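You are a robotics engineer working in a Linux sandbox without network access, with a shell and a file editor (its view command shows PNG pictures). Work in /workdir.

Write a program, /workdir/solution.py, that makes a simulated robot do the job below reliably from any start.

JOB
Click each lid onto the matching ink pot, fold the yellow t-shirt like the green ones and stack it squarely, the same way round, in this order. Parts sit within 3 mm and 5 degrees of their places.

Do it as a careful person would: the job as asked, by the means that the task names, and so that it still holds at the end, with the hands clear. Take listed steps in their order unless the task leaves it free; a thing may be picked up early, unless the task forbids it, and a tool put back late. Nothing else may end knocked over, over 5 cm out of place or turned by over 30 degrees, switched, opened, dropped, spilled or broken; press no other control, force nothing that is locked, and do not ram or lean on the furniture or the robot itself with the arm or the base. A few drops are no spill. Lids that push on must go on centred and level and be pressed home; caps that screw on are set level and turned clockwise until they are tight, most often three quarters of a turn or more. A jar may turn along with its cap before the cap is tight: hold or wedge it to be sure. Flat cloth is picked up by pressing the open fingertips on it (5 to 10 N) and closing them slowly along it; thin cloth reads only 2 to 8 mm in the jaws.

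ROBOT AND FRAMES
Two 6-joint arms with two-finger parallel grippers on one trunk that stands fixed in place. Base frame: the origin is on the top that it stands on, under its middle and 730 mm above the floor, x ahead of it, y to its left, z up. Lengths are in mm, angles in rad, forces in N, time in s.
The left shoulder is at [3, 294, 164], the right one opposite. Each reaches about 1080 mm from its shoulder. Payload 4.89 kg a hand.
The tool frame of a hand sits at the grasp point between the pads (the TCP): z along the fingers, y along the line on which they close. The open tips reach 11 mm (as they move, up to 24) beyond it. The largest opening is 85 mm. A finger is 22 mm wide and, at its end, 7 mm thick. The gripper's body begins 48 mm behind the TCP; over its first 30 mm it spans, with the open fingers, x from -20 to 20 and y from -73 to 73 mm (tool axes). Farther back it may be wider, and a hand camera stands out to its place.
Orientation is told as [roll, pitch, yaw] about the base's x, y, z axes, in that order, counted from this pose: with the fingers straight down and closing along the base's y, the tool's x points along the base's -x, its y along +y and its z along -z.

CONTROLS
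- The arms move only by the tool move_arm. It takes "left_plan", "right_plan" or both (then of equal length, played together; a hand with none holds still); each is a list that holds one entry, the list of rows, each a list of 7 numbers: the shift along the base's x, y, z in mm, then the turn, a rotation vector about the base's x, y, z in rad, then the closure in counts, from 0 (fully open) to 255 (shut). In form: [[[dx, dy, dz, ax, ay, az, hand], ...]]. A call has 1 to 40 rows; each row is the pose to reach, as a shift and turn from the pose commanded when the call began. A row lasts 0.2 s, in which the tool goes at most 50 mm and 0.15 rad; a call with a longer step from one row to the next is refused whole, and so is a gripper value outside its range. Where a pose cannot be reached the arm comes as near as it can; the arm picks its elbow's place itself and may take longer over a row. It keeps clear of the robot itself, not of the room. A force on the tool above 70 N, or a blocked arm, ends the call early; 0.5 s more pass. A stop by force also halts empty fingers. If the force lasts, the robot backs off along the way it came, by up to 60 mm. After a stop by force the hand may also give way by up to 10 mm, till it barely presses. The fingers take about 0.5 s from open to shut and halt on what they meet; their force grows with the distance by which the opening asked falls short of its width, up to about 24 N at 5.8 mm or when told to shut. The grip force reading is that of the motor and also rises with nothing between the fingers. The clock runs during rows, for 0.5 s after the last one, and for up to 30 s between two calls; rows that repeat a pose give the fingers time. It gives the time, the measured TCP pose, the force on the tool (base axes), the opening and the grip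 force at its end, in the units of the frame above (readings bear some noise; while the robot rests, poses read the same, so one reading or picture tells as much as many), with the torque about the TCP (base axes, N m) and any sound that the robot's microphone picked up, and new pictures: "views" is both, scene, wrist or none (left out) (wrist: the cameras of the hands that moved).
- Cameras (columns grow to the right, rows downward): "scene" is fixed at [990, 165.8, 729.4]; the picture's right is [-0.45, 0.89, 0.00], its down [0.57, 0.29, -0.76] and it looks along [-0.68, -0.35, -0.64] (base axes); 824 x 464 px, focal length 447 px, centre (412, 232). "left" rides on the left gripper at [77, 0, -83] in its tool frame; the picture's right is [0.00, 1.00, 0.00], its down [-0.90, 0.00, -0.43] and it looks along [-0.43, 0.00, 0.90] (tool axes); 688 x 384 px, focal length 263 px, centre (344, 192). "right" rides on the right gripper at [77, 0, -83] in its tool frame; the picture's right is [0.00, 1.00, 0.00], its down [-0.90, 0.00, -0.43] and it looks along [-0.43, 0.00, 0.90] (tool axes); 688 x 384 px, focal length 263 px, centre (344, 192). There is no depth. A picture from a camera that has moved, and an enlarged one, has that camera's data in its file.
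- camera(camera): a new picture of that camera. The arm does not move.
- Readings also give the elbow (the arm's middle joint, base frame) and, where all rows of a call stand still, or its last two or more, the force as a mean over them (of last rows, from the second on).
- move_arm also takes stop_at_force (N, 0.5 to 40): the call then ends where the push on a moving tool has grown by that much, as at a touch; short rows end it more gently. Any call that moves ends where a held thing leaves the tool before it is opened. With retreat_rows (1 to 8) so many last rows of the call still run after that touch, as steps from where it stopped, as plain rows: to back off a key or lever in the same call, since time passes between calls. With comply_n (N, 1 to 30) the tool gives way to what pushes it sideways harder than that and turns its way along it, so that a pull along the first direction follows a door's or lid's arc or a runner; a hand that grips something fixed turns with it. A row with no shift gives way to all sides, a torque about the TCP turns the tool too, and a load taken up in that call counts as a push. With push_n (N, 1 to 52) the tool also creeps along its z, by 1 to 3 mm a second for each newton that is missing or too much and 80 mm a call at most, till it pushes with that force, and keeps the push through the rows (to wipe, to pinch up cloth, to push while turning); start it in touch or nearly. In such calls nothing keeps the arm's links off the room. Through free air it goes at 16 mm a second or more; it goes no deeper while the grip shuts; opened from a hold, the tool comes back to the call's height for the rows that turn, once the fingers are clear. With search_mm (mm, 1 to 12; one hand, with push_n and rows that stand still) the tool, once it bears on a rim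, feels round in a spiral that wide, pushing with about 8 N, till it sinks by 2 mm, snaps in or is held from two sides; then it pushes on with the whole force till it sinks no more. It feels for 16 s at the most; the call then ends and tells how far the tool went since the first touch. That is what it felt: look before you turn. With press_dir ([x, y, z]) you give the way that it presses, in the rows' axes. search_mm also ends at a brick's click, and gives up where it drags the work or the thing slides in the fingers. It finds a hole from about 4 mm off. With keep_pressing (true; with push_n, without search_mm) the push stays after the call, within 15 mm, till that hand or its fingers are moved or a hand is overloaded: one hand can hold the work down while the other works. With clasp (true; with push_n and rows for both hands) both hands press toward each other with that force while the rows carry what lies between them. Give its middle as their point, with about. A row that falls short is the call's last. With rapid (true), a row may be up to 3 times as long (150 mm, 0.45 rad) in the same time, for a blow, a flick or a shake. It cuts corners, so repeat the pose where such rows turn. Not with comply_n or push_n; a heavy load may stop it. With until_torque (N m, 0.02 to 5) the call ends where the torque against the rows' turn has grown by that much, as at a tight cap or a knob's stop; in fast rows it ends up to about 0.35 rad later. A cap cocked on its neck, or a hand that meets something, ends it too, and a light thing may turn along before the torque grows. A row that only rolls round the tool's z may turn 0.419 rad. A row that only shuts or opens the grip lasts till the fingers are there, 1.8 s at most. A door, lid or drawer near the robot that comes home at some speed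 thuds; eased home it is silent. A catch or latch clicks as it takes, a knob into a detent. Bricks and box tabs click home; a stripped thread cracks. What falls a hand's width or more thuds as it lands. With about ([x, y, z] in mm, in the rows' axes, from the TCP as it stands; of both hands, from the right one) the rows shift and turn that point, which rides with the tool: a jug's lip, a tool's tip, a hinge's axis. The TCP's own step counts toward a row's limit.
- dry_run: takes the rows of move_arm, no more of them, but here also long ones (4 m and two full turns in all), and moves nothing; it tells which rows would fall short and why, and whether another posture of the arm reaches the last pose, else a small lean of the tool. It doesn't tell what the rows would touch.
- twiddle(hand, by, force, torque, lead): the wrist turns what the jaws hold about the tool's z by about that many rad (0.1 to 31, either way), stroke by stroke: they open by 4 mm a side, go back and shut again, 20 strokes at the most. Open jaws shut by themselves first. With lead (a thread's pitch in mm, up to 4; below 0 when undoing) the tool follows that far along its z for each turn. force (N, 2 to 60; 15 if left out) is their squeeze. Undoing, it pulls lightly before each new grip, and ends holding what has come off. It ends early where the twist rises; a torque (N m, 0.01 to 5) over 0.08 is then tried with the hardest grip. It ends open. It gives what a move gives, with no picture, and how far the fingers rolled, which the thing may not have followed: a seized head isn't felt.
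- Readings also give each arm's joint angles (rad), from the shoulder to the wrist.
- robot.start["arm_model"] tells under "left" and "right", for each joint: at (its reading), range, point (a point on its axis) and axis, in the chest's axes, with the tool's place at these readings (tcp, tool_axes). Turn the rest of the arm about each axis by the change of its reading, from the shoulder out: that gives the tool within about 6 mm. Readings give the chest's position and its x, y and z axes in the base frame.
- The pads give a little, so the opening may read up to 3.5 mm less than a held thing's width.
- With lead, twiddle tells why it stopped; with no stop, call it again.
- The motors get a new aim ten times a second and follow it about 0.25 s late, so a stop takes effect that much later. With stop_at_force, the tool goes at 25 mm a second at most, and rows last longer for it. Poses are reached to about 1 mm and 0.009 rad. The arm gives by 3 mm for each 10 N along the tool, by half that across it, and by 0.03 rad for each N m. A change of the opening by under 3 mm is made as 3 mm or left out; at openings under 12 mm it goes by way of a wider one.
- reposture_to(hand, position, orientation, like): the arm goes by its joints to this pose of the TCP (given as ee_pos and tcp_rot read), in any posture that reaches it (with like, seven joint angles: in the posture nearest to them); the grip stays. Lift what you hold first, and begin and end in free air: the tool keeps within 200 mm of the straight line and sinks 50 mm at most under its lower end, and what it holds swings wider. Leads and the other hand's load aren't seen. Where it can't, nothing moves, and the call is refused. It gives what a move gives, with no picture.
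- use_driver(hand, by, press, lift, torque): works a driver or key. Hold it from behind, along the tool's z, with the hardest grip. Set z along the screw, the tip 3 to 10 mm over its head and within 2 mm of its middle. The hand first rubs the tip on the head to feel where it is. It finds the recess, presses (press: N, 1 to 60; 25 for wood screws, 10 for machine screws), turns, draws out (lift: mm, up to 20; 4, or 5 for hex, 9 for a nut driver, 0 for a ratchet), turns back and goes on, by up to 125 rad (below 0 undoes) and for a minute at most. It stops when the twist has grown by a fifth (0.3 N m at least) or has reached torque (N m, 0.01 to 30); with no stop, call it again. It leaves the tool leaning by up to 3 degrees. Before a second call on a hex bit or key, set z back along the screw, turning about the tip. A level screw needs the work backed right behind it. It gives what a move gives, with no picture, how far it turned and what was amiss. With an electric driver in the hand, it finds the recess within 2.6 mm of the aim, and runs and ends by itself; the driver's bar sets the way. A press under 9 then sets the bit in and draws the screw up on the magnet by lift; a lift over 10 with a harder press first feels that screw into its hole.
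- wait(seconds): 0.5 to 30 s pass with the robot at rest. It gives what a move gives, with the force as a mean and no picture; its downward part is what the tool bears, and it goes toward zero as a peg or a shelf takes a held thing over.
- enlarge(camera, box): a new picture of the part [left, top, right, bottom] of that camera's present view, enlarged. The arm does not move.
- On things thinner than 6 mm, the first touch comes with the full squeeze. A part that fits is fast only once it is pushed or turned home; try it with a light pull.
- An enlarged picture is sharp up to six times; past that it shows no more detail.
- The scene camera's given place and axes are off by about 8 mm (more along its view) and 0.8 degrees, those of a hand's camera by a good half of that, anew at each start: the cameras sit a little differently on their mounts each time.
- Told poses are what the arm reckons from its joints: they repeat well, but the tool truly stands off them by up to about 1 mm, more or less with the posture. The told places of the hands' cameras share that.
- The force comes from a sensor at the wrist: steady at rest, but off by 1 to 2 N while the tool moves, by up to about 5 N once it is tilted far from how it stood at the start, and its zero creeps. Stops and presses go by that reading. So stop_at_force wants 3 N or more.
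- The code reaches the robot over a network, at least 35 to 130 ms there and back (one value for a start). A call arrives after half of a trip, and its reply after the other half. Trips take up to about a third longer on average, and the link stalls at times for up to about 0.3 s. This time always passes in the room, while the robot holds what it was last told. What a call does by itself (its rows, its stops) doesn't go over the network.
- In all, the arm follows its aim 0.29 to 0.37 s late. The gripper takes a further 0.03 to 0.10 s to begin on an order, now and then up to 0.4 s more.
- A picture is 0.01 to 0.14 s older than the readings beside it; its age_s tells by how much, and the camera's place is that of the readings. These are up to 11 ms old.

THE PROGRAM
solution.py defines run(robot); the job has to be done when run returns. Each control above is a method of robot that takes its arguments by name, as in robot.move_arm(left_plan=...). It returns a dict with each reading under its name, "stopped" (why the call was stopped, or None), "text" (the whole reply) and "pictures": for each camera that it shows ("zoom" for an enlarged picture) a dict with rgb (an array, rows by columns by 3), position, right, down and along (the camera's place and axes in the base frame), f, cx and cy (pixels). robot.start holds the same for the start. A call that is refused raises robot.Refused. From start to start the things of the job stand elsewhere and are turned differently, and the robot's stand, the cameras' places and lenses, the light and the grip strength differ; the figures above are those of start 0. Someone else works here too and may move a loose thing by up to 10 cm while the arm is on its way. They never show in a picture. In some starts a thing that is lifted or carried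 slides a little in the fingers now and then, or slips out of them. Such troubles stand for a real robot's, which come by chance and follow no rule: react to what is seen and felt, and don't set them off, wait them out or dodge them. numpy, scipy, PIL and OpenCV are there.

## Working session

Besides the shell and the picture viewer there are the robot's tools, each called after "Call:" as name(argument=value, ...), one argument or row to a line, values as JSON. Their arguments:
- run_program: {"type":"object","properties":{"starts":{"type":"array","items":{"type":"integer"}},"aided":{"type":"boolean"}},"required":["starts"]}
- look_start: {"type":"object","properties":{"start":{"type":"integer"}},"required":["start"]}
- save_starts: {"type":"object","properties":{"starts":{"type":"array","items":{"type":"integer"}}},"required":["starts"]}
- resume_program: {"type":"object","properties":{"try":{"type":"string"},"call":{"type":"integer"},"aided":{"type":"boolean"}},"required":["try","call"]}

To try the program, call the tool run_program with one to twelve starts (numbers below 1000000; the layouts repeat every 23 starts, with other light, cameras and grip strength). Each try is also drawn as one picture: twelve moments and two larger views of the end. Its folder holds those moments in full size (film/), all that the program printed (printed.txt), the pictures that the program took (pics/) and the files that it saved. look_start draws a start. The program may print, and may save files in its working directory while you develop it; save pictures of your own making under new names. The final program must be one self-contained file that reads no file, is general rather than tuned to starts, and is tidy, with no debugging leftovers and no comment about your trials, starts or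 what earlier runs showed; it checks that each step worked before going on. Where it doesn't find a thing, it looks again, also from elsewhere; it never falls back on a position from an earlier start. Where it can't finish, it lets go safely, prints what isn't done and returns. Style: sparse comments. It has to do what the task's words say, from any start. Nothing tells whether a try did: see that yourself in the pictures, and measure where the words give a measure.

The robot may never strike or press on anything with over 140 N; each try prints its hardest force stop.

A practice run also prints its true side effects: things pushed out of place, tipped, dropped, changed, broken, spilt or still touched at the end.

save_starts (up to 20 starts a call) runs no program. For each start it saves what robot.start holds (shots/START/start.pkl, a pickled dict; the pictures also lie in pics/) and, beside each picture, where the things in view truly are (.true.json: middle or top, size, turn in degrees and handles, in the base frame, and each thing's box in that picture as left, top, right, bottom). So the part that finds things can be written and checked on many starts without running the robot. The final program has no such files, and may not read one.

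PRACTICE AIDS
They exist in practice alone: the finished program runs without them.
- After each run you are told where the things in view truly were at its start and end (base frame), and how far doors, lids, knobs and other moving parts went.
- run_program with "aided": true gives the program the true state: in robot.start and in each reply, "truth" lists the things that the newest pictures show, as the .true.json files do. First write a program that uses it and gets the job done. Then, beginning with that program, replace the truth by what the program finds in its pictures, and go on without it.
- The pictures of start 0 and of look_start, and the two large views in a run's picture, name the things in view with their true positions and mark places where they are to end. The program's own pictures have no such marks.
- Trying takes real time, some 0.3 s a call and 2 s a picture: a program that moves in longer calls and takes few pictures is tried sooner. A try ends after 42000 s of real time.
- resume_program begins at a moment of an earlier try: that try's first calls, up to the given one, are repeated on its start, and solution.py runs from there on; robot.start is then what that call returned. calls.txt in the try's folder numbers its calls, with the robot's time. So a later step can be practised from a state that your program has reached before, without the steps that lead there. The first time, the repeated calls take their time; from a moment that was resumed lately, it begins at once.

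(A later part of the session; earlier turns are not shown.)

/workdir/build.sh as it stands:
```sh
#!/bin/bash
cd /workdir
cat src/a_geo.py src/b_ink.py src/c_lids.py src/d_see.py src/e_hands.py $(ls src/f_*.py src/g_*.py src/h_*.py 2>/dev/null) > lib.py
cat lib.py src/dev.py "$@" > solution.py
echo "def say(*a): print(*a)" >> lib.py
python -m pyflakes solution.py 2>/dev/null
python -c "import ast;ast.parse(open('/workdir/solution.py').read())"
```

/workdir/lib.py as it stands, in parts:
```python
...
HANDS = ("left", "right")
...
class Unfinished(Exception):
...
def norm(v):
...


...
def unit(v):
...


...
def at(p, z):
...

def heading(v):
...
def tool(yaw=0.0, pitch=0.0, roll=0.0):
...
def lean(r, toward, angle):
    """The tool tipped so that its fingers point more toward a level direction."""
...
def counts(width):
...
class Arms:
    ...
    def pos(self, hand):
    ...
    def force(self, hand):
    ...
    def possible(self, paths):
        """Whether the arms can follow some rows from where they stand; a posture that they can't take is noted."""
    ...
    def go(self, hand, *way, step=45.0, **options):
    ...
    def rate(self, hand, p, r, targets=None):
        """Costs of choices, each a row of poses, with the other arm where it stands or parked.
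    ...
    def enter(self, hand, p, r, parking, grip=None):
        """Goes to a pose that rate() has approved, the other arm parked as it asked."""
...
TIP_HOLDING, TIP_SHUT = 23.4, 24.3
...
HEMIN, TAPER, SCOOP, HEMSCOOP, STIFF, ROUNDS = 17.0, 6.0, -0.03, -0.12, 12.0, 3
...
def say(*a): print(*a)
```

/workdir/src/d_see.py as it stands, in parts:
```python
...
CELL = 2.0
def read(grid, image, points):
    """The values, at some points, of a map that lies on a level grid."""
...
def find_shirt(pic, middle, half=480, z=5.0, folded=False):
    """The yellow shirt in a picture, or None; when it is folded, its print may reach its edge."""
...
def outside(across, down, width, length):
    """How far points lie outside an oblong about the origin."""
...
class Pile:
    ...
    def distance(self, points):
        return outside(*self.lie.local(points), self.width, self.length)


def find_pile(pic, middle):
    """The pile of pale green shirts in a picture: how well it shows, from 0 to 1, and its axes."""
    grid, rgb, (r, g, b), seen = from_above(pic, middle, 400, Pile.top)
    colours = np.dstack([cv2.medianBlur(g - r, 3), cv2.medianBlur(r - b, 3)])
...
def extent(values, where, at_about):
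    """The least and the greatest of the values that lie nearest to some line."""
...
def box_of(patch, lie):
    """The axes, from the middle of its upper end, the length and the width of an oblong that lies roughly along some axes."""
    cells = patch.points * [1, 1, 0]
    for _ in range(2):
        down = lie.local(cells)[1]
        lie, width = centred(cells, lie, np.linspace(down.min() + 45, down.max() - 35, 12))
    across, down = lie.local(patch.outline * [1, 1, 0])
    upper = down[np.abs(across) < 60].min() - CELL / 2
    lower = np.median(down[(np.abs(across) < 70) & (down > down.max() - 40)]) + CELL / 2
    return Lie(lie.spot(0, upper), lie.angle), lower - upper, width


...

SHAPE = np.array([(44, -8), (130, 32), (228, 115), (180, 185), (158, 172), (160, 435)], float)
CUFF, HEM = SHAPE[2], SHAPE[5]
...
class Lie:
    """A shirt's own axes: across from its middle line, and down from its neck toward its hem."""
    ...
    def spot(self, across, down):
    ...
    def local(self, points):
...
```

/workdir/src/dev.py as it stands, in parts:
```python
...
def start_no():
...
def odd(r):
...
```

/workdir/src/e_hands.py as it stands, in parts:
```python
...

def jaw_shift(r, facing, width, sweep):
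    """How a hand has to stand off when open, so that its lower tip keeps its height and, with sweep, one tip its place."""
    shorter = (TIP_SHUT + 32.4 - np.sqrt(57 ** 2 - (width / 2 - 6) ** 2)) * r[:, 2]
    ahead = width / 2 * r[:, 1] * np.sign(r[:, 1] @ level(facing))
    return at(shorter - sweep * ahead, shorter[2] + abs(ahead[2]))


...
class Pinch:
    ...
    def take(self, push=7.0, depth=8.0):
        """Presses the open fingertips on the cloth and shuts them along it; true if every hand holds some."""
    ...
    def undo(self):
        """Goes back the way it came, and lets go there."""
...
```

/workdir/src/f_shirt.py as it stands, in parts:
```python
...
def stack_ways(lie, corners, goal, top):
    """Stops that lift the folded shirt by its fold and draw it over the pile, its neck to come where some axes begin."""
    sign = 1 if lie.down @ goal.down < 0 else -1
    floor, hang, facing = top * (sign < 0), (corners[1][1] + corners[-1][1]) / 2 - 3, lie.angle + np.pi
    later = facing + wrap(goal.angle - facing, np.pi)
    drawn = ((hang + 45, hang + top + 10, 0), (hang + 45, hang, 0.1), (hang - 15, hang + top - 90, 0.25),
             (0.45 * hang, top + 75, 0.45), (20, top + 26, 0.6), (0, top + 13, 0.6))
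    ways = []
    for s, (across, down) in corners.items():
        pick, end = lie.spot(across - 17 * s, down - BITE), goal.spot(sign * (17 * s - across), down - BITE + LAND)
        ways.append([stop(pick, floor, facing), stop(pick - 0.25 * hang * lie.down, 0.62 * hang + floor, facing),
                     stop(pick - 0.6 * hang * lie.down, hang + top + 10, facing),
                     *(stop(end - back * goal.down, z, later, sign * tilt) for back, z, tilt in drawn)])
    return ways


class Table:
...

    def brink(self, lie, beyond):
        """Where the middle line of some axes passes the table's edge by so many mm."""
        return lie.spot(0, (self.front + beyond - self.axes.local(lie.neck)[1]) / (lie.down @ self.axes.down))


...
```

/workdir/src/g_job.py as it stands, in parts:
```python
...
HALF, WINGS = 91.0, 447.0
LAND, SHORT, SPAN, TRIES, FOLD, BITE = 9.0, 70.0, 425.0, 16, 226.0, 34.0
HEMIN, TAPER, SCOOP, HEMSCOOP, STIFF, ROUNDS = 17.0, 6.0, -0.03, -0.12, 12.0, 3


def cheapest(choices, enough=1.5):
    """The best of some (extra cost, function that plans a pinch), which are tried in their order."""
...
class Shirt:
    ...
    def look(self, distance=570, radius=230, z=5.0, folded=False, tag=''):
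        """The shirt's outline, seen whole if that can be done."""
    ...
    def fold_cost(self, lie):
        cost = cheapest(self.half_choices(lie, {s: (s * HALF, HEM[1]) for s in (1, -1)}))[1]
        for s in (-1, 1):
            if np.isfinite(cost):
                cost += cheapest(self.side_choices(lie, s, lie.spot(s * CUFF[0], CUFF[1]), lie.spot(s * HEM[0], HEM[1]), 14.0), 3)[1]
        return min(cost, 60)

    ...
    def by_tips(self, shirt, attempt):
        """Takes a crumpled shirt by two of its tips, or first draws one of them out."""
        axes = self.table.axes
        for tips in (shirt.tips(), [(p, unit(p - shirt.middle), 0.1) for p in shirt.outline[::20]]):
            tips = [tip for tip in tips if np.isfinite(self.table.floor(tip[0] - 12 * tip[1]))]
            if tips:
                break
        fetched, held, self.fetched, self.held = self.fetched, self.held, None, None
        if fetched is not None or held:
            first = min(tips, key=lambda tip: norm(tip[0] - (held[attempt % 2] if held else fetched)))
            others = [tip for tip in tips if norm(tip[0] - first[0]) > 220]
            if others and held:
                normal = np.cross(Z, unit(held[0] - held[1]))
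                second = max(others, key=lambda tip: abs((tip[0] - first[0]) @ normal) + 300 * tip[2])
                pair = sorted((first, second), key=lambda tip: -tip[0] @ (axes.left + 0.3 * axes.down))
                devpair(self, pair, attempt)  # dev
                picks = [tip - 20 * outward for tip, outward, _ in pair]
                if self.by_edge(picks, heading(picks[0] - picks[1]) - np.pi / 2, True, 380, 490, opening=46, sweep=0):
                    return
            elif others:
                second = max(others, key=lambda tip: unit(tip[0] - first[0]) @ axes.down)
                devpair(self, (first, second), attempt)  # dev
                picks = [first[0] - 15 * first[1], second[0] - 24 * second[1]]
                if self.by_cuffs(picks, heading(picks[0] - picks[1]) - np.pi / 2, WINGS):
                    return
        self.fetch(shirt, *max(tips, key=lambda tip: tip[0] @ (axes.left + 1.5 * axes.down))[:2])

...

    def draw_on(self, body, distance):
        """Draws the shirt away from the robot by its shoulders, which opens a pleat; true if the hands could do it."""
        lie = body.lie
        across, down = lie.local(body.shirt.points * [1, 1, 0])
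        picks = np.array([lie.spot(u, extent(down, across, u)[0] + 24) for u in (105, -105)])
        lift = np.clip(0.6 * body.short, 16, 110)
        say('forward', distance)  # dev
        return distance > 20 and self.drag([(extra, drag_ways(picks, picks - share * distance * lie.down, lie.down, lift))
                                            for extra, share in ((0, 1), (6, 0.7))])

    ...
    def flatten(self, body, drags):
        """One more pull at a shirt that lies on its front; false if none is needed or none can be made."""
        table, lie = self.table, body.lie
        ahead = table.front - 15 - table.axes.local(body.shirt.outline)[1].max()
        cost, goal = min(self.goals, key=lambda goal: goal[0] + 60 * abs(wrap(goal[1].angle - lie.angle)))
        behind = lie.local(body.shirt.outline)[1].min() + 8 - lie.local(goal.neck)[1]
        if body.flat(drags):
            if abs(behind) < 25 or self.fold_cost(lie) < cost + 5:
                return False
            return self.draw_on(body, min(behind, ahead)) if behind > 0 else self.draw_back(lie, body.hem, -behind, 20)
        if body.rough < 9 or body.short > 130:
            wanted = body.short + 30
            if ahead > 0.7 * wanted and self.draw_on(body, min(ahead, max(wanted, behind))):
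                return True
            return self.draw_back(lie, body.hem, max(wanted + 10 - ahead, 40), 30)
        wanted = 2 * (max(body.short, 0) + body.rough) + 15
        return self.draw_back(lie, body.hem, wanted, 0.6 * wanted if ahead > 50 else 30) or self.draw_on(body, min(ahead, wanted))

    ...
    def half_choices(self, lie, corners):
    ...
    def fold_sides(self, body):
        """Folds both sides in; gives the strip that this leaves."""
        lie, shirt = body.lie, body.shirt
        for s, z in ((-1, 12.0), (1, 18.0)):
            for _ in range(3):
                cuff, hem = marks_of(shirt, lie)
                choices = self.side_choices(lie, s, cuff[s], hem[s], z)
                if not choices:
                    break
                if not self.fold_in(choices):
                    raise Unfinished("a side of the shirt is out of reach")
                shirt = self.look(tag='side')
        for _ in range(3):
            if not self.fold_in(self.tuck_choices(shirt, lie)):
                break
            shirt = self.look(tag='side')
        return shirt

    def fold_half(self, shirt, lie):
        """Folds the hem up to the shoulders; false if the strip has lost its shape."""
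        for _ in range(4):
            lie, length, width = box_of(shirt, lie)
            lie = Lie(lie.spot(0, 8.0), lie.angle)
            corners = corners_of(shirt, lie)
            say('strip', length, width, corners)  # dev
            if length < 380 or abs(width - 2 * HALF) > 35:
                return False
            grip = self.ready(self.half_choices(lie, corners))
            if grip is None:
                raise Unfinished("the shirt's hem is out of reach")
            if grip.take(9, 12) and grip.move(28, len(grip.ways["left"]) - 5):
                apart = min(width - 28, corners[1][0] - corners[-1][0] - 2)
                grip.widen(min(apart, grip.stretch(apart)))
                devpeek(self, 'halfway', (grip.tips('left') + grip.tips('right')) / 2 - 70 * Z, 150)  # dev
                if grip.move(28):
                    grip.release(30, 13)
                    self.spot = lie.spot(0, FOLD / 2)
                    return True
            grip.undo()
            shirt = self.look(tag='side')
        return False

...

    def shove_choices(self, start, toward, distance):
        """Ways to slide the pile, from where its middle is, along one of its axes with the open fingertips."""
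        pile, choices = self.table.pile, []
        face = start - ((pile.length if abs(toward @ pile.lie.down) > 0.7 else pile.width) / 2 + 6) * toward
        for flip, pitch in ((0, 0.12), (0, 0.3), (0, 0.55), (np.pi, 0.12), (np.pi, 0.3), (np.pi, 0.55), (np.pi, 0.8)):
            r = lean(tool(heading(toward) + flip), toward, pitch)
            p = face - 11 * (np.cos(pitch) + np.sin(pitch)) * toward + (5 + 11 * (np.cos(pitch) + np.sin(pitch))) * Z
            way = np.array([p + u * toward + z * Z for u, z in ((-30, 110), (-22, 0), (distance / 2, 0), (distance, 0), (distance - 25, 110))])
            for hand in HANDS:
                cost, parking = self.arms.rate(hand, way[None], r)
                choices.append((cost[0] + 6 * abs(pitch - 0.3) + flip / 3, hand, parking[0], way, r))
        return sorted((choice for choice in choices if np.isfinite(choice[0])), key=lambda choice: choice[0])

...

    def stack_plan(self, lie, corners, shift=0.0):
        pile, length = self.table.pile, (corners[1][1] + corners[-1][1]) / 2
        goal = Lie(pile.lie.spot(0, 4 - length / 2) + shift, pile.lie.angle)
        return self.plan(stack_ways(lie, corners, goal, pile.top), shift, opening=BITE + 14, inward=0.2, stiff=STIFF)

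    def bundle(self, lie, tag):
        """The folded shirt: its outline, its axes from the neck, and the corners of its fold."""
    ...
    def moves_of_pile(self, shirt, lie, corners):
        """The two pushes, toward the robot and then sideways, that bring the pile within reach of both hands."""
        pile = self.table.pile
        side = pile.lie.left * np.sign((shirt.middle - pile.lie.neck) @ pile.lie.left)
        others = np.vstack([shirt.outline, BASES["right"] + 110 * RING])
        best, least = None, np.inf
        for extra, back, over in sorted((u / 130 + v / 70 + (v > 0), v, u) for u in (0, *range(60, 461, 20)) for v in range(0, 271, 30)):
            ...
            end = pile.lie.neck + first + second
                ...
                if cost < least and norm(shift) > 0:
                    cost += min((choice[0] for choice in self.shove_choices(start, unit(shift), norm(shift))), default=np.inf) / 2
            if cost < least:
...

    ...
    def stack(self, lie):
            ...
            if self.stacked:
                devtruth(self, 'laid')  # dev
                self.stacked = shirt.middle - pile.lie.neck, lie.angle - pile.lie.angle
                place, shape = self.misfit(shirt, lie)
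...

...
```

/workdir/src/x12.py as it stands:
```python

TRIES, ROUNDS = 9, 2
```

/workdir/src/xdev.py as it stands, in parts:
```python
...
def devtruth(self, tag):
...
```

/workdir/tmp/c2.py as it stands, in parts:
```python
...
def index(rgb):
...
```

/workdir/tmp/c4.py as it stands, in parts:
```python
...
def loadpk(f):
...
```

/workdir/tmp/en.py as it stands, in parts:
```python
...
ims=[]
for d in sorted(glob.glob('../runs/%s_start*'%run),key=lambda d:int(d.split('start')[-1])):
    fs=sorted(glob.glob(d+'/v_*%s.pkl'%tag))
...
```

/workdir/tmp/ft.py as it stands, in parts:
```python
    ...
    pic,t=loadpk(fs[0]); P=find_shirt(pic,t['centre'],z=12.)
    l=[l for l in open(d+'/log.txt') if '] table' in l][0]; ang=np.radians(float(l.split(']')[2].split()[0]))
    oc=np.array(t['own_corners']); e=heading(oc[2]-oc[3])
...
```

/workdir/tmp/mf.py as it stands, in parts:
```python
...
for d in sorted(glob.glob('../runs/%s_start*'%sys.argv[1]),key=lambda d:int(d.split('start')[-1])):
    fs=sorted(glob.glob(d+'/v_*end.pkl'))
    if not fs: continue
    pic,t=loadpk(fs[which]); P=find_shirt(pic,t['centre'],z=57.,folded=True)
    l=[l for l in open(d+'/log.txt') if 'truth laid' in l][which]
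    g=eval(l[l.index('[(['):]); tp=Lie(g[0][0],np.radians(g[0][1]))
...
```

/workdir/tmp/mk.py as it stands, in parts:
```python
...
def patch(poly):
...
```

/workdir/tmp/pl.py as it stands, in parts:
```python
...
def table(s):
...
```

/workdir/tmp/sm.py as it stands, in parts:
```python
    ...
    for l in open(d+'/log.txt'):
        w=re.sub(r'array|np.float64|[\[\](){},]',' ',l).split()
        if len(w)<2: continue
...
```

```bash
cd /workdir && python - <<'EOF'
import re
p='src/g_job.py'; s=open(p).read()
def rep(a,b):
    global s
    assert s.count(a)==1,(s.count(a),a)
    s=s.replace(a,b)
rep("key=lambda tip: tip[0] @ (axes.left + 1.5 * axes.down))","key=lambda tip: tip[0] @ (axes.down + 0.15 * axes.left) + 200 * tip[2])")
rep("""        cost = cheapest(self.half_choices(lie, {s: (s * HALF, HEM[1]) for s in (1, -1)}))[1]
""","""        cost, at_worst = (cheapest(self.half_choices(lie, {s: (s * (HALF + more / 2), HEM[1] + more) for s in (1, -1)}))[1]
                          for more in (0, 14))
        cost = 0.7 * cost + 0.3 * min(at_worst, cost + 20)
""")
rep('''    def draw_on(self, body, distance):
        """Draws the shirt away from the robot by its shoulders, which opens a pleat; true if the hands could do it."""
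        lie = body.lie
        across, down = lie.local(body.shirt.points * [1, 1, 0])
        picks = np.array([lie.spot(u, extent(down, across, u)[0] + 24) for u in (105, -105)])
        lift = np.clip(0.6 * body.short, 16, 110)
        say('forward', distance)  # dev
        return distance > 20 and''','''    def draw_on(self, shirt, lie, distance, lift=16.0, apart=210.0):
        """Draws the shirt away from the robot by its shoulders, which opens a pleat; true if the hands could do it."""
        across, down = lie.local(shirt.points * [1, 1, 0])
        picks = np.array([lie.spot(u, extent(down, across, u)[0] + 24) for u in (apart / 2, -apart / 2)])
        distance = min(distance, self.table.ahead(shirt))
        say('forward', distance)  # dev
        return distance > 15 and''')
rep('''        table, lie = self.table, body.lie
        ahead = table.front - 15 - table.axes.local(body.shirt.outline)[1].max()
''','''        shirt, lie, ahead = body.shirt, body.lie, self.table.ahead(body.shirt)
''')
rep("behind = lie.local(body.shirt.outline)","behind = lie.local(shirt.outline)")
rep('''            if abs(behind) < 25 or self.fold_cost(lie) < cost + 5:
                return False
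            return self.draw_on(body, min(behind, ahead)) if''','''            if abs(behind) < 18 or self.fold_cost(lie) < cost + 2:
                return False
            return self.draw_on(shirt, lie, behind) if''')
rep('''        if body.rough < 9 or body.short > 130:
''','''        lift = np.clip(0.6 * body.short, 16, 110)
        if body.rough < 9 or body.short > 130:
''')
rep("self.draw_on(body, min(ahead, max(wanted, behind)))","self.draw_on(shirt, lie, max(wanted, behind), lift)")
rep("self.draw_on(body, min(ahead, wanted))","self.draw_on(shirt, lie, wanted, lift)")
rep('''        """Folds both sides in; gives the strip that this leaves."""''','''        """Folds both sides in, as far as the hands reach them; gives the outline that this leaves."""''')
rep('''                    raise Unfinished("a side of the shirt is out of reach")
''','''                    return shirt
''')
rep('''                raise Unfinished("the shirt's hem is out of reach")
            if grip.take(9, 12) and''','''                if not self.draw_on(shirt, lie, 40, apart=width - 36):
                    return False
            elif grip.take(9, 12) and''')
rep('''                    return True
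            grip.undo()
            shirt = self.look(tag='side')''','''                    return True
            if grip:
                grip.undo()
            shirt = self.look(tag='side')''')
# pushing
a=s.index("    def shove_choices("); b=s.index("    def stack_plan(")
s=s[:a]+'''    def push_choices(self, face, toward, distance):
        """Ways to push level against a point with the sides of the fingertips, the best first."""
        choices = []
        for flip, pitch in ((0, 0.12), (0, 0.3), (0, 0.55), (np.pi, 0.12), (np.pi, 0.3), (np.pi, 0.55), (np.pi, 0.8)):
            r = lean(tool(heading(toward) + flip), toward, pitch)
            p = face + 11 * (np.cos(pitch) + np.sin(pitch)) * (Z - toward)
            way = np.array([p + u * toward + z * Z for u, z in ((-30, 110), (-22, 0), (distance / 2, 0), (distance, 0), (distance - 25, 110))])
            for hand in HANDS:
                cost, parking = self.arms.rate(hand, way[None], r)
                choices.append((cost[0] + 6 * abs(pitch - 0.3) + flip / 3, hand, parking[0], way, r))
        return sorted((choice for choice in choices if np.isfinite(choice[0])), key=lambda choice: choice[0])

    def push(self, face, toward, distance, opening=85.0):
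        """Pushes against a point; gives how far beyond it the fingertips went."""
        arms = self.arms
        for _, hand, parking, way, r in self.push_choices(face, toward, distance):
            way = way - (tip_reach(opening) - 11) * r[:, 2]
            if arms.enter(hand, way[0], r, parking, counts(opening)) and arms.possible({hand: [(p, r, 0.0) for p in way[1:]]}):
                down = arms.go(hand, (way[1],), step=5, stop_at_force=5) or arms.pos(hand)[2] < way[1, 2] + 8
                if down and arms.go(hand, (way[1] + 30 * toward,), step=8):
                    arms.go(hand, (way[3],), step=min(16, distance / 3))
                gone = max(0.0, distance + (arms.pos(hand) - way[3]) @ toward)
                say('shove', hand, gone > distance - 8, distance * toward, arms.force(hand), odd(arms.last))  # dev
                back = arms.pos(hand) - 24 * down * toward
                arms.go(hand, (back,), (at(back, way[0, 2]),), step=25)
                return gone
        return 0.0

    def shove(self, shift):
        """Slides the pile along one of its axes; true if it went all the way."""
        pile, toward, distance = self.table.pile, unit(shift), norm(shift)
        gone = self.push(pile.lie.neck + pile.face(toward), toward, distance) if distance >= 10 else 0.0
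        pile.lie = Lie(pile.lie.neck + gone * toward, pile.lie.angle)
        return gone > distance - 10

    def trim(self, shirt, lie):
        """Pats in what sticks out at a side of the stacked shirt; false if nothing does."""
        out, face, toward = bulge_of(shirt, lie)
        say('note', 'out%.0f' % out)  # dev
        return out > TRIM and self.push(at(face, PAT), toward, out + OVER, 24.0) > 0

'''+s[b:]
rep("for choice in self.shove_choices(start, unit(shift), norm(shift)))","for choice in self.push_choices(start + pile.face(unit(shift)), unit(shift), norm(shift)))")
rep('''                devtruth(self, 'laid')  # dev
''','''                for _ in range(2):
                    if not self.trim(shirt, lie):
                        break
                    shirt, lie, corners = self.bundle(lie, 'end')
                devtruth(self, 'laid')  # dev
''')
rep("-0.12, 12.0, 3\n","-0.12, 12.0, 3\nTRIM, PAT, OVER = 8.0, 38.0, 4.0\n")
open(p,'w').write(s)

p='src/f_shirt.py'; s=open(p).read()
rep('''    def brink(self''','''    def ahead(self, shirt):
        """How far a shirt may still be drawn toward the table's far edge."""
        return self.front - 15 - self.axes.local(shirt.outline)[1].max()

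    def brink(self''')
rep("((hang + 45, hang + top + 10, 0), (hang + 45, hang, 0.1), (hang - 15","((hang + 48, hang + top + 10, 0), (hang + 48, hang - 10, 0.1), (hang + 25, hang - 30, 0.15), (hang - 15")
open(p,'w').write(s)

p='src/e_hands.py'; s=open(p).read()
rep('''def jaw_shift(''','''def tip_reach(width):
    return np.sqrt(57 ** 2 - (width / 2 - 6) ** 2) - 32.4


def jaw_shift(''')
rep("(TIP_SHUT + 32.4 - np.sqrt(57 ** 2 - (width / 2 - 6) ** 2))","(TIP_SHUT - tip_reach(width))")
open(p,'w').write(s)

p='src/d_see.py'; s=open(p).read()
rep('''        return outside(*self.lie.local(points), self.width, self.length)
''','''        return outside(*self.lie.local(points), self.width, self.length)

    def face(self, toward):
        """From its middle to the foot of the side that is pushed to slide it in a direction."""
        return 5 * Z - ((self.length if abs(toward @ self.lie.down) > 0.7 else self.width) / 2 + 6) * toward
''')
rep('''SHAPE = np.array(''','''def bulge_of(patch, lie):
    """What sticks out most at a long side of an oblong: by how much, its outermost point, and the way in."""
    lie, length, _ = box_of(patch, lie)
    across, down = lie.local(patch.points * [1, 1, 0])
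    rows, found = np.arange(22, length - 20, 4.0), []
    for s in (1, -1):
        side = np.array([extent(s * across, down, row)[1] for row in rows]) + CELL / 2
        out = side - np.percentile(side, 35)
        k = ndimage.uniform_filter1d(out, 5).argmax()
        found.append((out.max(), lie.spot(s * side.max(), rows[k]), -s * lie.left))
    return max(found, key=lambda bulge: bulge[0])


SHAPE = np.array(''')
open(p,'w').write(s)
EOF
./build.sh src/xdev.py src/x12.py; cd tmp; cat > bg.py <<'EOF'
from grid import *
for d in sorted(glob.glob('../runs/%s_start*'%sys.argv[1]),key=lambda d:int(d.split('start')[-1])):
    fs=sorted(glob.glob(d+'/v_*end.pkl'))
    if not fs: continue
    l=[l for l in open(d+'/log.txt') if 'truth laid' in l][0]
    g=eval(l[l.index('[(['):]); tp=Lie(g[0][0],np.radians(g[0][1])); o=[]
    for f in fs:
        pic,t=loadpk(f); P=find_shirt(pic,t['centre'],z=57.,folded=True)
        out,face,toward=bulge_of(P,tp); o.append('%.0f@%.0f,%.0f'%(out,*tp.local(face)))
    print(d.split('start')[-1],*o,end=' | ')
EOF
python bg.py 044; echo; python bg.py 038
```

```text
139 9@-104,-77 | 140 5@100,-38 | 143 6@101,-63 | 144 3@90,-49 | 152 6@-102,-92 | 153 9@99,-56 | 155 17@116,-20 | 156 9@109,-16 | 157 6@87,4 | 159 11@100,-38 | 
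115 8@96,-33 8@114,-62 13@-111,-63 14@-115,-48 | 118 7@114,-29 10@119,-46 6@118,-87 10@110,-69 | 119 15@103,-8 8@99,-18 8@94,-28 8@93,-42 | 123 14@108,-33 8@112,-42 9@113,-36 13@-108,-71 | 124 14@104,-2 7@104,-28 | 127 10@104,-33 12@106,-46 | 128 9@105,-30 8@110,-43 8@-109,-62 13@-116,-54 | 130 8@105,-59 8@-111,-41 | 131 8@104,-45 10@-112,-57 10@-112,-76 10@-111,-69 | 135 10@109,-21 9@111,-27 4@104,-62 | 
```

```bash
cd /workdir && cat > src/x12.py <<'EOF'

TRIES, ROUNDS, TRIM = 9, 2, 5.5
try:
    if start_no() % 2: STIFF = 30.
except ValueError: pass
EOF
./build.sh src/xdev.py src/x12.py; cd tmp; (timeout 560 python mk.py "[10,3,7]" > m1.txt 2>&1 & timeout 560 python mk.py "[22,11,16]" > m2.txt 2>&1; wait); cat m1.txt m2.txt | sed 's/np.float64//g' | cut -c1-400
```

```text
== 10 [ 376. -257.] 14.2@[ 587. -199.]/173 14.9@[ 577. -265.]/159 15.4@[ 583. -222.]/166 18.0@[ 533. -223.]/166
  t136 fetch 1.2 cuffs 14.6 span 447 T [ 548. -172.] draw 245 11.1 lie [ 539. -165.] 173.0 0.5 -> [ 579. -170.] sides 1.1 5.3 inf half 2.1 moves 4.2 [  0.   0.  -6. 160.] 2.9 [[0.3, 0.6, 0.5], [0.0, 0.0, 1.0]] 2.6 [[-0.3, -0.6, 0.5], [0.0, 0.0, 1.0]] mis True t185 sim195
== 3 [ 375. -238.] 17.6@[ 562. -237.]/166 19.9@[ 575. -280.]/159 29.7@[ 525. -279.]/159 63.8@[ 599. -171.]/180
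  t129 fetch 2.4 cuffs 18.1 span 447 T [ 551. -212.] draw 244 4.4 lie [ 496. -196.] 166.0 0.6 -> [ 558. -211.] sides 1.2 3.1 inf half 3.7 moves 4.5 [  0.   0.  -7. 200.] 2.9 [[0.3, 0.6, 0.5], [0.0, 0.0, 1.0]] 2.6 [[-0.3, -0.6, 0.5], [0.0, 0.0, 1.0]] mis True t151 sim183
== 7 [ 537. -298.] 7.5@[ 749. -242.]/173 7.8@[ 750. -238.]/180 9.0@[ 744. -265.]/166 9.7@[ 749. -214.]/187
  t31 fetch 0.6 cuffs 9.1 span 447 T [ 710. -215.] draw 245 2.0 lie [ 650. -203.] 173.0 sides 1.2 2.8 inf half 2.3 moves 8.1 [-60.   1.   3. 200.] 4.1 [[0.6, 0.85, 0.5], [0.0, 0.0, 1.0]] 3.8 [[-0.6, -0.85, 0.5], [0.0, 0.0, 1.0]] mis True t70 sim211
== 22 [ 565. -264.] 6.5@[ 769. -227.]/180 7.3@[ 763. -244.]/166 7.7@[ 777. -231.]/173 8.2@[ 713. -243.]/166
  t39 fetch 0.2 cuffs 9.7 span 447 T [ 736. -205.] draw 245 2.9 lie [ 681. -199.] -180.0 sides 1.3 2.7 inf half 2.3 moves 8.7 [-120.   -0.   -0.  180.] 3.9 [[0.6, 0.85, 0.5], [0.0, 0.0, 1.0]] 3.8 [[-0.6, -0.85, 0.5], [0.0, 0.0, 1.0]] mis True t91 sim207
== 11 [ 469. -254.] 8.5@[ 677. -219.]/166 9.6@[ 681. -206.]/173 9.6@[ 682. -192.]/180 11.9@[ 631. -206.]/173
  t83 fetch 1.7 cuffs 10.1 span 447 T [ 645. -189.] draw 245 1.4 lie [ 586. -174.] 166.0 sides 1.2 3.0 inf half 0.8 moves 4.3 [  0.   0. -13. 180.] 2.7 [[0.3, 0.6, 0.5], [0.0, 0.0, 1.0]] 2.5 [[-0.3, -0.6, 0.5], [0.0, 0.0, 1.0]] mis True t113 sim182
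== 16 [453. -65.] 2.9@[573. 116.]/180 3.7@[555. 131.]/187 4.2@[581. 106.]/173 5.4@[595.  86.]/166
  t71 fetch 0.1 cuffs 4.6 span 447 T [527. 100.] draw 243 4.7 lie [495.  66.] -180.0 0.8 -> [549. 121.] sides 0.5 0.1 inf half 2.1 moves 3.5 [  0.   0. -47.  37.] 2.8 [[0.3, 0.3, 1.0], [0.0, 0.0, 0.0]] 2.6 [[-0.3, -0.3, 1.0], [0.0, 0.0, 0.0]] mis True t94 sim175
```

Call:
run_program(
  starts=[161,164,165,168,169,170,171,172,173,177,181,183],
  aided=true,
)

```text
start 161: the program ran to its end; ended at 563 s after 241 calls; force stops 0; side effects: none; picture: runs/045_start161/film.png
truly, at the start (base frame, mm): ink pot strip middle [421.0, 100.0, 21.0], turned 91.0 degrees; green pot lid middle [356.0, 183.0, 11.0], turned 91.0 degrees; blue pot lid middle [542.0, 163.0, 11.0], turned 146.0 degrees; red pot lid middle [255.0, 172.0, 9.0], turned 127.0 degrees; purple pot lid middle [482.0, 186.0, 11.0], turned 91.0 degrees; black pot lid middle [419.0, 184.0, 11.0], turned 91.0 degrees; yellow t-shirt middle [176.0, -604.0, 33.0], its own corners (two of the hem, then the upper outer ends) [[132.0, -580.0, 1.0], [196.0, -594.0, 1.0], [263.0, -602.0, 1.0], [106.0, -630.0, 1.0]], the middle of its top edge [219.0, -609.0, 40.0], 18% lying open; inking mat middle [420.0, 142.0, 3.0], turned 91.0 degrees; folded green t-shirt middle [463.0, -613.0, 31.0], turned 87.0 degrees; folded green t-shirt middle [464.0, -613.0, 10.0], turned 84.0 degrees
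truly, at the end (base frame, mm): ink pot strip middle [423.0, 102.0, 21.0], turned 91.0 degrees; green pot lid middle [527.0, 104.0, 33.0], turned 93.0 degrees; blue pot lid middle [475.0, 103.0, 33.0], turned 117.0 degrees; red pot lid middle [423.0, 102.0, 33.0], turned 130.0 degrees; purple pot lid middle [371.0, 100.0, 33.0], turned 93.0 degrees; black pot lid middle [319.0, 99.0, 33.0], turned 93.0 degrees; yellow t-shirt middle [473.0, -605.0, 56.0], its own corners (two of the hem, then the upper outer ends) [[365.0, -661.0, 50.0], [405.0, -530.0, 46.0], [423.0, -638.0, 58.0], [473.0, -614.0, 46.0]], the middle of its top edge [358.0, -598.0, 43.0], 29% lying open; folded green t-shirt middle [466.0, -604.0, 31.0], turned 87.0 degrees; folded green t-shirt middle [467.0, -603.0, 10.0], turned 85.0 degrees
Done.

start 164: the program ran to its end; ended at 550 s after 249 calls; force stops 0; side effects: none; picture: runs/045_start164/film.png
truly, at the start (base frame, mm): ink pot strip middle [255.0, 85.0, 21.0], turned -92.0 degrees; green pot lid middle [324.0, 193.0, 11.0], turned -7.0 degrees; blue pot lid middle [394.0, 186.0, 11.0], turned -46.0 degrees; red pot lid middle [262.0, 172.0, 11.0], turned -152.0 degrees; purple pot lid middle [448.0, 97.0, 11.0], turned 8.0 degrees; black pot lid middle [528.0, 94.0, 11.0], turned 163.0 degrees; yellow t-shirt middle [169.0, -639.0, 33.0], its own corners (two of the hem, then the upper outer ends) [[120.0, -630.0, 1.0], [185.0, -624.0, 1.0], [251.0, -610.0, 1.0], [110.0, -686.0, 1.0]], the middle of its top edge [211.0, -630.0, 39.0], 18% lying open; folded green t-shirt middle [481.0, -642.0, 31.0], turned 92.0 degrees; inking mat middle [412.0, 135.0, 3.0], turned 89.0 degrees; folded green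 t-shirt middle [482.0, -646.0, 10.0], turned 89.0 degrees
truly, at the end (base frame, mm): ink pot strip middle [260.0, 82.0, 21.0], turned -92.0 degrees; green pot lid middle [156.0, 86.0, 33.0], turned -9.0 degrees; blue pot lid middle [208.0, 84.0, 33.0], turned -48.0 degrees; red pot lid middle [260.0, 82.0, 33.0], turned -153.0 degrees; purple pot lid middle [312.0, 81.0, 33.0], turned 7.0 degrees; black pot lid middle [364.0, 79.0, 33.0], turned 162.0 degrees; yellow t-shirt middle [427.0, -318.0, 11.0], its own corners (two of the hem, then the upper outer ends) [[437.0, -138.0, 2.0], [601.0, -145.0, 3.0], [321.0, -263.0, 4.0], [292.0, -374.0, 1.0]], the middle of its top edge [333.0, -462.0, 11.0], 45% lying open; folded green t-shirt middle [491.0, -659.0, 31.0], turned 91.0 degrees; folded green t-shirt middle [484.0, -649.0, 10.0], turned 89.0 degrees; inking mat middle [412.0, 135.0, 3.0], turned 89.0 degrees
Not done: the shirt could not be spread out

start 165: the program ran to its end; ended at 626 s after 260 calls; force stops 0; side effects: none; picture: runs/045_start165/film.png
truly, at the start (base frame, mm): ink pot strip middle [607.0, 89.0, 21.0], turned 90.0 degrees; green pot lid middle [546.0, 150.0, 11.0], turned 177.0 degrees; blue pot lid middle [763.0, 192.0, 10.0], turned -157.0 degrees; red pot lid middle [488.0, 190.0, 11.0], turned 165.0 degrees; purple pot lid middle [662.0, 162.0, 11.0], turned -152.0 degrees; black pot lid middle [606.0, 173.0, 11.0], turned 90.0 degrees; yellow t-shirt middle [362.0, -603.0, 33.0], its own corners (two of the hem, then the upper outer ends) [[317.0, -581.0, 1.0], [382.0, -592.0, 1.0], [449.0, -597.0, 1.0], [293.0, -633.0, 1.0]], the middle of its top edge [406.0, -605.0, 39.0], 18% lying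 open; inking mat middle [607.0, 131.0, 3.0], turned 90.0 degrees; folded green t-shirt middle [671.0, -627.0, 31.0], turned 94.0 degrees; folded green t-shirt middle [670.0, -633.0, 10.0], turned 91.0 degrees
truly, at the end (base frame, mm): ink pot strip middle [610.0, 89.0, 21.0], turned 90.0 degrees; green pot lid middle [714.0, 90.0, 33.0], turned -123.0 degrees; blue pot lid middle [662.0, 89.0, 33.0], turned -157.0 degrees; red pot lid middle [610.0, 89.0, 33.0], turned 165.0 degrees; purple pot lid middle [558.0, 89.0, 33.0], turned -155.0 degrees; black pot lid middle [506.0, 89.0, 33.0], turned 90.0 degrees; yellow t-shirt middle [661.0, -629.0, 54.0], its own corners (two of the hem, then the upper outer ends) [[560.0, -700.0, 54.0], [589.0, -537.0, 52.0], [629.0, -623.0, 50.0], [624.0, -584.0, 48.0]], the middle of its top edge [545.0, -642.0, 43.0], 30% lying open; folded green t-shirt middle [659.0, -620.0, 31.0], turned 91.0 degrees
Done.

start 168: the program ran to its end; ended at 648 s after 260 calls; force stops 0; side effects: none; picture: runs/045_start168/film.png
truly, at the start (base frame, mm): ink pot strip middle [579.0, 74.0, 21.0], turned 100.0 degrees; green pot lid middle [502.0, 146.0, 11.0], turned 100.0 degrees; blue pot lid middle [716.0, 180.0, 11.0], turned 130.0 degrees; red pot lid middle [418.0, 107.0, 11.0], turned -110.0 degrees; purple pot lid middle [626.0, 168.0, 11.0], turned 100.0 degrees; black pot lid middle [552.0, 173.0, 11.0], turned 104.0 degrees; yellow t-shirt middle [336.0, -602.0, 33.0], its own corners (two of the hem, then the upper outer ends) [[294.0, -575.0, 1.0], [357.0, -594.0, 1.0], [423.0, -605.0, 1.0], [264.0, -624.0, 1.0]], the middle of its top edge [379.0, -609.0, 39.0], 18% lying open;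 inking mat middle [572.0, 116.0, 3.0], turned 100.0 degrees; folded green t-shirt middle [613.0, -605.0, 31.0], turned 89.0 degrees
truly, at the end (base frame, mm): ink pot strip middle [583.0, 77.0, 21.0], turned 100.0 degrees; green pot lid middle [686.0, 95.0, 33.0], turned 93.0 degrees; blue pot lid middle [635.0, 86.0, 33.0], turned 124.0 degrees; red pot lid middle [583.0, 77.0, 33.0], turned -115.0 degrees; purple pot lid middle [532.0, 68.0, 33.0], turned 94.0 degrees; black pot lid middle [481.0, 59.0, 33.0], turned 99.0 degrees; yellow t-shirt middle [336.0, -238.0, 7.0], its own corners (two of the hem, then the upper outer ends) [[586.0, -225.0, 21.0], [435.0, -472.0, 15.0], [190.0, -335.0, 1.0], [297.0, -38.0, 18.0]], the middle of its top edge [167.0, -130.0, 2.0], 82% lying open; folded green t-shirt middle [613.0, -605.0, 31.0], turned 89.0 degrees; folded green t-shirt middle [615.0, -607.0, 10.0], turned 87.0 degrees; inking mat middle [573.0, 116.0, 3.0], turned 100.0 degrees
Not done: the shirt could not be spread out

start 169: the program ran to its end; ended at 691 s after 291 calls; force stops 0; side effects: none; picture: runs/045_start169/film.png
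truly, at the start (base frame, mm): ink pot strip middle [618.0, 74.0, 21.0], turned 94.0 degrees; green pot lid middle [551.0, 194.0, 10.0], turned -86.0 degrees; blue pot lid middle [731.0, 201.0, 11.0], turned 19.0 degrees; red pot lid middle [499.0, 133.0, 11.0], turned 46.0 degrees; purple pot lid middle [685.0, 139.0, 11.0], turned -173.0 degrees; black pot lid middle [612.0, 158.0, 11.0], turned 94.0 degrees; yellow t-shirt middle [408.0, -661.0, 33.0], its own corners (two of the hem, then the upper outer ends) [[362.0, -642.0, 1.0], [427.0, -649.0, 1.0], [494.0, -649.0, 1.0], [341.0, -695.0, 1.0]], the middle of its top edge [452.0, -661.0, 39.0], 19% lying open; inking mat middle [615.0, 116.0, 3.0], turned 94.0 degrees; folded green t-shirt middle [663.0, -575.0, 31.0], turned 92.0 degrees; folded green t-shirt middle [664.0, -580.0, 10.0], turned 90.0 degrees
truly, at the end (base frame, mm): ink pot strip middle [619.0, 71.0, 21.0], turned 94.0 degrees; green pot lid middle [723.0, 79.0, 33.0], turned -172.0 degrees; blue pot lid middle [671.0, 75.0, 33.0], turned -67.0 degrees; red pot lid middle [619.0, 71.0, 33.0], turned 50.0 degrees; purple pot lid middle [567.0, 67.0, 33.0], turned 132.0 degrees; black pot lid middle [515.0, 63.0, 33.0], turned 100.0 degrees; yellow t-shirt middle [660.0, -574.0, 54.0], its own corners (two of the hem, then the upper outer ends) [[569.0, -650.0, 51.0], [578.0, -511.0, 48.0], [619.0, -571.0, 60.0], [602.0, -563.0, 56.0]], the middle of its top edge [539.0, -588.0, 44.0], 32% lying open; folded green t-shirt middle [655.0, -568.0, 31.0], turned 92.0 degrees; folded green t-shirt middle [650.0, -570.0, 10.0], turned 90.0 degrees
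Done.

start 170: the program ran to its end; ended at 647 s after 260 calls; force stops 0; side effects: none; picture: runs/045_start170/film.png
truly, at the start (base frame, mm): ink pot strip middle [683.0, 73.0, 21.0], turned -82.0 degrees; green pot lid middle [756.0, 159.0, 11.0], turned 53.0 degrees; blue pot lid middle [761.0, 234.0, 9.0], turned 130.0 degrees; red pot lid middle [498.0, 161.0, 11.0], turned -51.0 degrees; purple pot lid middle [670.0, 220.0, 11.0], turned -82.0 degrees; black pot lid middle [623.0, 185.0, 11.0], turned 94.0 degrees; yellow t-shirt middle [355.0, -662.0, 33.0], its own corners (two of the hem, then the upper outer ends) [[306.0, -651.0, 1.0], [371.0, -647.0, 1.0], [437.0, -636.0, 1.0], [295.0, -707.0, 1.0]], the middle of its top edge [397.0, -654.0, 39.0], 18% lying open; inking mat middle [626.0, 143.0, 3.0], turned 94.0 degrees
truly, at the end (base frame, mm): ink pot strip middle [687.0, 75.0, 21.0], turned -81.0 degrees; green pot lid middle [584.0, 59.0, 33.0], turned 46.0 degrees; blue pot lid middle [635.0, 67.0, 33.0], turned 47.0 degrees; red pot lid middle [687.0, 75.0, 33.0], turned -58.0 degrees; purple pot lid middle [738.0, 83.0, 33.0], turned -89.0 degrees; black pot lid middle [789.0, 91.0, 33.0], turned -92.0 degrees; yellow t-shirt middle [668.0, -590.0, 55.0], its own corners (two of the hem, then the upper outer ends) [[578.0, -647.0, 56.0], [588.0, -536.0, 51.0], [644.0, -616.0, 57.0], [625.0, -555.0, 57.0]], the middle of its top edge [551.0, -601.0, 42.0], 28% lying open; folded green t-shirt middle [663.0, -589.0, 31.0], turned 94.0 degrees; folded green t-shirt middle [658.0, -591.0, 10.0], turned 91.0 degrees
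Done.

start 171: the program ran to its end; ended at 642 s after 254 calls; force stops 0; side effects: none; picture: runs/045_start171/film.png
truly, at the start (base frame, mm): ink pot strip middle [483.0, 113.0, 21.0], turned -86.0 degrees; green pot lid middle [357.0, 194.0, 11.0], turned 92.0 degrees; blue pot lid middle [544.0, 216.0, 11.0], turned -79.0 degrees; red pot lid middle [294.0, 191.0, 11.0], turned 92.0 degrees; purple pot lid middle [420.0, 220.0, 11.0], turned -174.0 degrees; black pot lid middle [300.0, 130.0, 11.0], turned 77.0 degrees; yellow t-shirt middle [153.0, -660.0, 33.0], its own corners (two of the hem, then the upper outer ends) [[104.0, -652.0, 1.0], [168.0, -644.0, 1.0], [234.0, -629.0, 1.0], [95.0, -708.0, 1.0]], the middle of its top edge [195.0, -650.0, 40.0], 18% lying open; folded green t-shirt middle [473.0, -608.0, 31.0], turned 92.0 degrees; folded green t-shirt middle [475.0, -612.0, 10.0], turned 90.0 degrees; inking mat middle [422.0, 154.0, 3.0], turned 92.0 degrees
truly, at the end (base frame, mm): ink pot strip middle [485.0, 117.0, 21.0], turned -86.0 degrees; green pot lid middle [381.0, 109.0, 33.0], turned 97.0 degrees; blue pot lid middle [433.0, 113.0, 33.0], turned -74.0 degrees; red pot lid middle [485.0, 117.0, 33.0], turned 81.0 degrees; purple pot lid middle [537.0, 120.0, 33.0], turned 175.0 degrees; black pot lid middle [589.0, 124.0, 33.0], turned 36.0 degrees; yellow t-shirt middle [488.0, -599.0, 56.0], its own corners (two of the hem, then the upper outer ends) [[388.0, -634.0, 50.0], [401.0, -550.0, 51.0], [456.0, -628.0, 58.0], [473.0, -545.0, 54.0]], the middle of its top edge [370.0, -608.0, 43.0], 27% lying open; folded green t-shirt middle [475.0, -598.0, 31.0], turned 93.0 degrees; folded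 green t-shirt middle [474.0, -601.0, 10.0], turned 92.0 degrees
Done.

start 172: the program ran to its end; ended at 586 s after 257 calls; force stops 0; side effects: none; picture: runs/045_start172/film.png
truly, at the start (base frame, mm): ink pot strip middle [527.0, 98.0, 21.0], turned 90.0 degrees; green pot lid middle [363.0, 99.0, 9.0], turned 14.0 degrees; blue pot lid middle [645.0, 161.0, 11.0], turned -71.0 degrees; red pot lid middle [407.0, 197.0, 11.0], turned 55.0 degrees; purple pot lid middle [590.0, 182.0, 11.0], turned 90.0 degrees; black pot lid middle [527.0, 182.0, 11.0], turned 90.0 degrees; yellow t-shirt middle [264.0, -613.0, 33.0], its own corners (two of the hem, then the upper outer ends) [[217.0, -598.0, 1.0], [282.0, -600.0, 1.0], [349.0, -595.0, 1.0], [200.0, -652.0, 1.0]], the middle of its top edge [308.0, -609.0, 40.0], 19% lying open; folded green t-shirt middle [560.0, -557.0, 31.0], turned 94.0 degrees; folded green t-shirt middle [560.0, -562.0, 10.0], turned 91.0 degrees; inking mat middle [527.0, 140.0, 3.0], turned 90.0 degrees
truly, at the end (base frame, mm): ink pot strip middle [529.0, 100.0, 21.0], turned 90.0 degrees; green pot lid middle [633.0, 100.0, 33.0], turned 18.0 degrees; blue pot lid middle [581.0, 100.0, 33.0], turned -101.0 degrees; red pot lid middle [529.0, 100.0, 33.0], turned 55.0 degrees; purple pot lid middle [477.0, 100.0, 33.0], turned 89.0 degrees; black pot lid middle [425.0, 100.0, 33.0], turned 89.0 degrees; yellow t-shirt middle [572.0, -559.0, 54.0], its own corners (two of the hem, then the upper outer ends) [[482.0, -650.0, 54.0], [494.0, -491.0, 51.0], [545.0, -585.0, 62.0], [516.0, -537.0, 48.0]], the middle of its top edge [460.0, -577.0, 43.0], 29% lying open; folded green t-shirt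 middle [566.0, -550.0, 31.0], turned 94.0 degrees; folded green t-shirt middle [565.0, -553.0, 10.0], turned 92.0 degrees
Done.

start 173: the program ran to its end; ended at 610 s after 246 calls; force stops 0; side effects: none; picture: runs/045_start173/film.png
truly, at the start (base frame, mm): ink pot strip middle [515.0, 108.0, 21.0], turned 90.0 degrees; green pot lid middle [450.0, 218.0, 11.0], turned -4.0 degrees; blue pot lid middle [671.0, 235.0, 8.0], turned 46.0 degrees; red pot lid middle [354.0, 183.0, 10.0], turned 52.0 degrees; purple pot lid middle [578.0, 192.0, 11.0], turned 90.0 degrees; black pot lid middle [508.0, 172.0, 11.0], turned -178.0 degrees; yellow t-shirt middle [248.0, -655.0, 33.0], its own corners (two of the hem, then the upper outer ends) [[202.0, -638.0, 1.0], [267.0, -643.0, 1.0], [334.0, -640.0, 1.0], [183.0, -691.0, 1.0]], the middle of its top edge [292.0, -653.0, 39.0], 18% lying open; inking mat middle [515.0, 150.0, 3.0], turned 90.0 degrees; folded green t-shirt middle [569.0, -590.0, 31.0], turned 93.0 degrees; folded green t-shirt middle [569.0, -594.0, 10.0], turned 91.0 degrees
truly, at the end (base frame, mm): ink pot strip middle [517.0, 109.0, 21.0], turned 90.0 degrees; green pot lid middle [621.0, 109.0, 33.0], turned -10.0 degrees; blue pot lid middle [569.0, 109.0, 33.0], turned 168.0 degrees; red pot lid middle [517.0, 109.0, 33.0], turned 38.0 degrees; purple pot lid middle [465.0, 109.0, 33.0], turned 80.0 degrees; black pot lid middle [413.0, 109.0, 33.0], turned 137.0 degrees; yellow t-shirt middle [576.0, -587.0, 55.0], its own corners (two of the hem, then the upper outer ends) [[486.0, -638.0, 47.0], [504.0, -525.0, 57.0], [563.0, -617.0, 60.0], [544.0, -581.0, 46.0]], the middle of its top edge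 [454.0, -591.0, 41.0], 29% lying open; folded green t-shirt middle [571.0, -581.0, 31.0], turned 95.0 degrees; folded green t-shirt middle [570.0, -586.0, 10.0], turned 93.0 degrees
Done.

start 177: the program ran to its end; ended at 614 s after 281 calls; force stops 0; side effects: ink lid blue on the floor; picture: runs/045_start177/film.png
truly, at the start (base frame, mm): ink pot strip middle [143.0, 140.0, 21.0], turned -44.0 degrees; green pot lid middle [111.0, 244.0, 11.0], turned 133.0 degrees; blue pot lid middle [283.0, 392.0, 9.0], turned -90.0 degrees; red pot lid middle [53.0, 160.0, 9.0], turned -131.0 degrees; purple pot lid middle [209.0, 375.0, 11.0], turned -48.0 degrees; black pot lid middle [296.0, 305.0, 11.0], turned 112.0 degrees; yellow t-shirt middle [550.0, -485.0, 33.0], its own corners (two of the hem, then the upper outer ends) [[514.0, -519.0, 1.0], [547.0, -463.0, 1.0], [575.0, -402.0, 1.0], [553.0, -560.0, 1.0]], the middle of its top edge [568.0, -446.0, 40.0], 18% lying open; folded green t-shirt middle [744.0, -221.0, 31.0], turned 142.0 degrees; folded green t-shirt middle [750.0, -226.0, 10.0], turned 139.0 degrees
truly, at the end (base frame, mm): ink pot strip middle [144.0, 140.0, 21.0], turned -43.0 degrees; blue pot lid middle [299.0, 360.0, -720.0], turned -31.0 degrees; red pot lid middle [144.0, 140.0, 33.0], turned -103.0 degrees; purple pot lid middle [180.0, 178.0, 33.0], turned -4.0 degrees; black pot lid middle [215.0, 216.0, 33.0], turned 171.0 degrees; yellow t-shirt middle [754.0, -220.0, 53.0], its own corners (two of the hem, then the upper outer ends) [[732.0, -334.0, 54.0], [647.0, -246.0, 52.0], [750.0, -241.0, 57.0], [712.0, -226.0, 47.0]], the middle of its top edge [688.0, -308.0, 43.0], 29% lying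 open; folded green t-shirt middle [746.0, -222.0, 31.0], turned 142.0 degrees; folded green t-shirt middle [750.0, -226.0, 10.0], turned 139.0 degrees
Not done: the blue lid was not found

start 181: the program ran to its end; ended at 761 s after 317 calls; force stops 0; side effects: none; picture: runs/045_start181/film.png
truly, at the start (base frame, mm): ink pot strip middle [368.0, 100.0, 21.0], turned -78.0 degrees; green pot lid middle [415.0, 198.0, 11.0], turned 77.0 degrees; blue pot lid middle [532.0, 72.0, 11.0], turned -92.0 degrees; red pot lid middle [354.0, 212.0, 11.0], turned 77.0 degrees; purple pot lid middle [538.0, 169.0, 11.0], turned 77.0 degrees; black pot lid middle [592.0, 151.0, 11.0], turned -76.0 degrees; yellow t-shirt middle [197.0, -632.0, 33.0], its own corners (two of the hem, then the upper outer ends) [[157.0, -602.0, 1.0], [218.0, -625.0, 1.0], [283.0, -642.0, 1.0], [124.0, -648.0, 1.0]], the middle of its top edge [239.0, -642.0, 40.0], 19% lying open; folded green t-shirt middle [513.0, -621.0, 31.0], turned 87.0 degrees; inking mat middle [467.0, 143.0, 3.0], turned 77.0 degrees; folded green t-shirt middle [515.0, -621.0, 10.0], turned 85.0 degrees
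truly, at the end (base frame, mm): ink pot strip middle [372.0, 98.0, 21.0], turned -86.0 degrees; green pot lid middle [268.0, 90.0, 33.0], turned 69.0 degrees; blue pot lid middle [320.0, 94.0, 33.0], turned -103.0 degrees; red pot lid middle [380.0, 100.0, 41.0], turned -108.0 degrees; purple pot lid middle [424.0, 102.0, 33.0], turned 66.0 degrees; black pot lid middle [476.0, 106.0, 33.0], turned -87.0 degrees; yellow t-shirt middle [514.0, -611.0, 56.0], its own corners (two of the hem, then the upper outer ends) [[423.0, -660.0, 51.0], [448.0, -520.0, 43.0], [459.0, -629.0, 52.0], [480.0, -581.0, 47.0]], the middle of its top edge [397.0, -607.0, 39.0], 28% lying open; folded green t-shirt middle [515.0, -609.0, 31.0], turned 90.0 degrees; folded green t-shirt middle [516.0, -609.0, 10.0], turned 88.0 degrees
Not done: the red lid has not clicked on

start 183: the program ran to its end; ended at 762 s after 307 calls; force stops 2, the hardest at 70 N; side effects: fern tee on the floor; picture: runs/045_start183/film.png
truly, at the start (base frame, mm): ink pot strip middle [675.0, 71.0, 21.0], turned 94.0 degrees; green pot lid middle [470.0, 73.0, 10.0], turned -93.0 degrees; blue pot lid middle [753.0, 210.0, 10.0], turned 44.0 degrees; red pot lid middle [537.0, 198.0, 11.0], turned -166.0 degrees; purple pot lid middle [680.0, 164.0, 11.0], turned -64.0 degrees; black pot lid middle [487.0, 135.0, 11.0], turned 73.0 degrees; yellow t-shirt middle [357.0, -609.0, 33.0], its own corners (two of the hem, then the upper outer ends) [[319.0, -577.0, 1.0], [378.0, -603.0, 1.0], [442.0, -623.0, 1.0], [283.0, -621.0, 1.0]], the middle of its top edge [398.0, -621.0, 40.0], 19% lying open; inking mat middle [623.0, 132.0, 3.0], turned 89.0 degrees; folded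 green t-shirt middle [671.0, -604.0, 31.0], turned 95.0 degrees; folded green t-shirt middle [670.0, -610.0, 10.0], turned 92.0 degrees
truly, at the end (base frame, mm): 
Not done: the yellow shirt was not found
```

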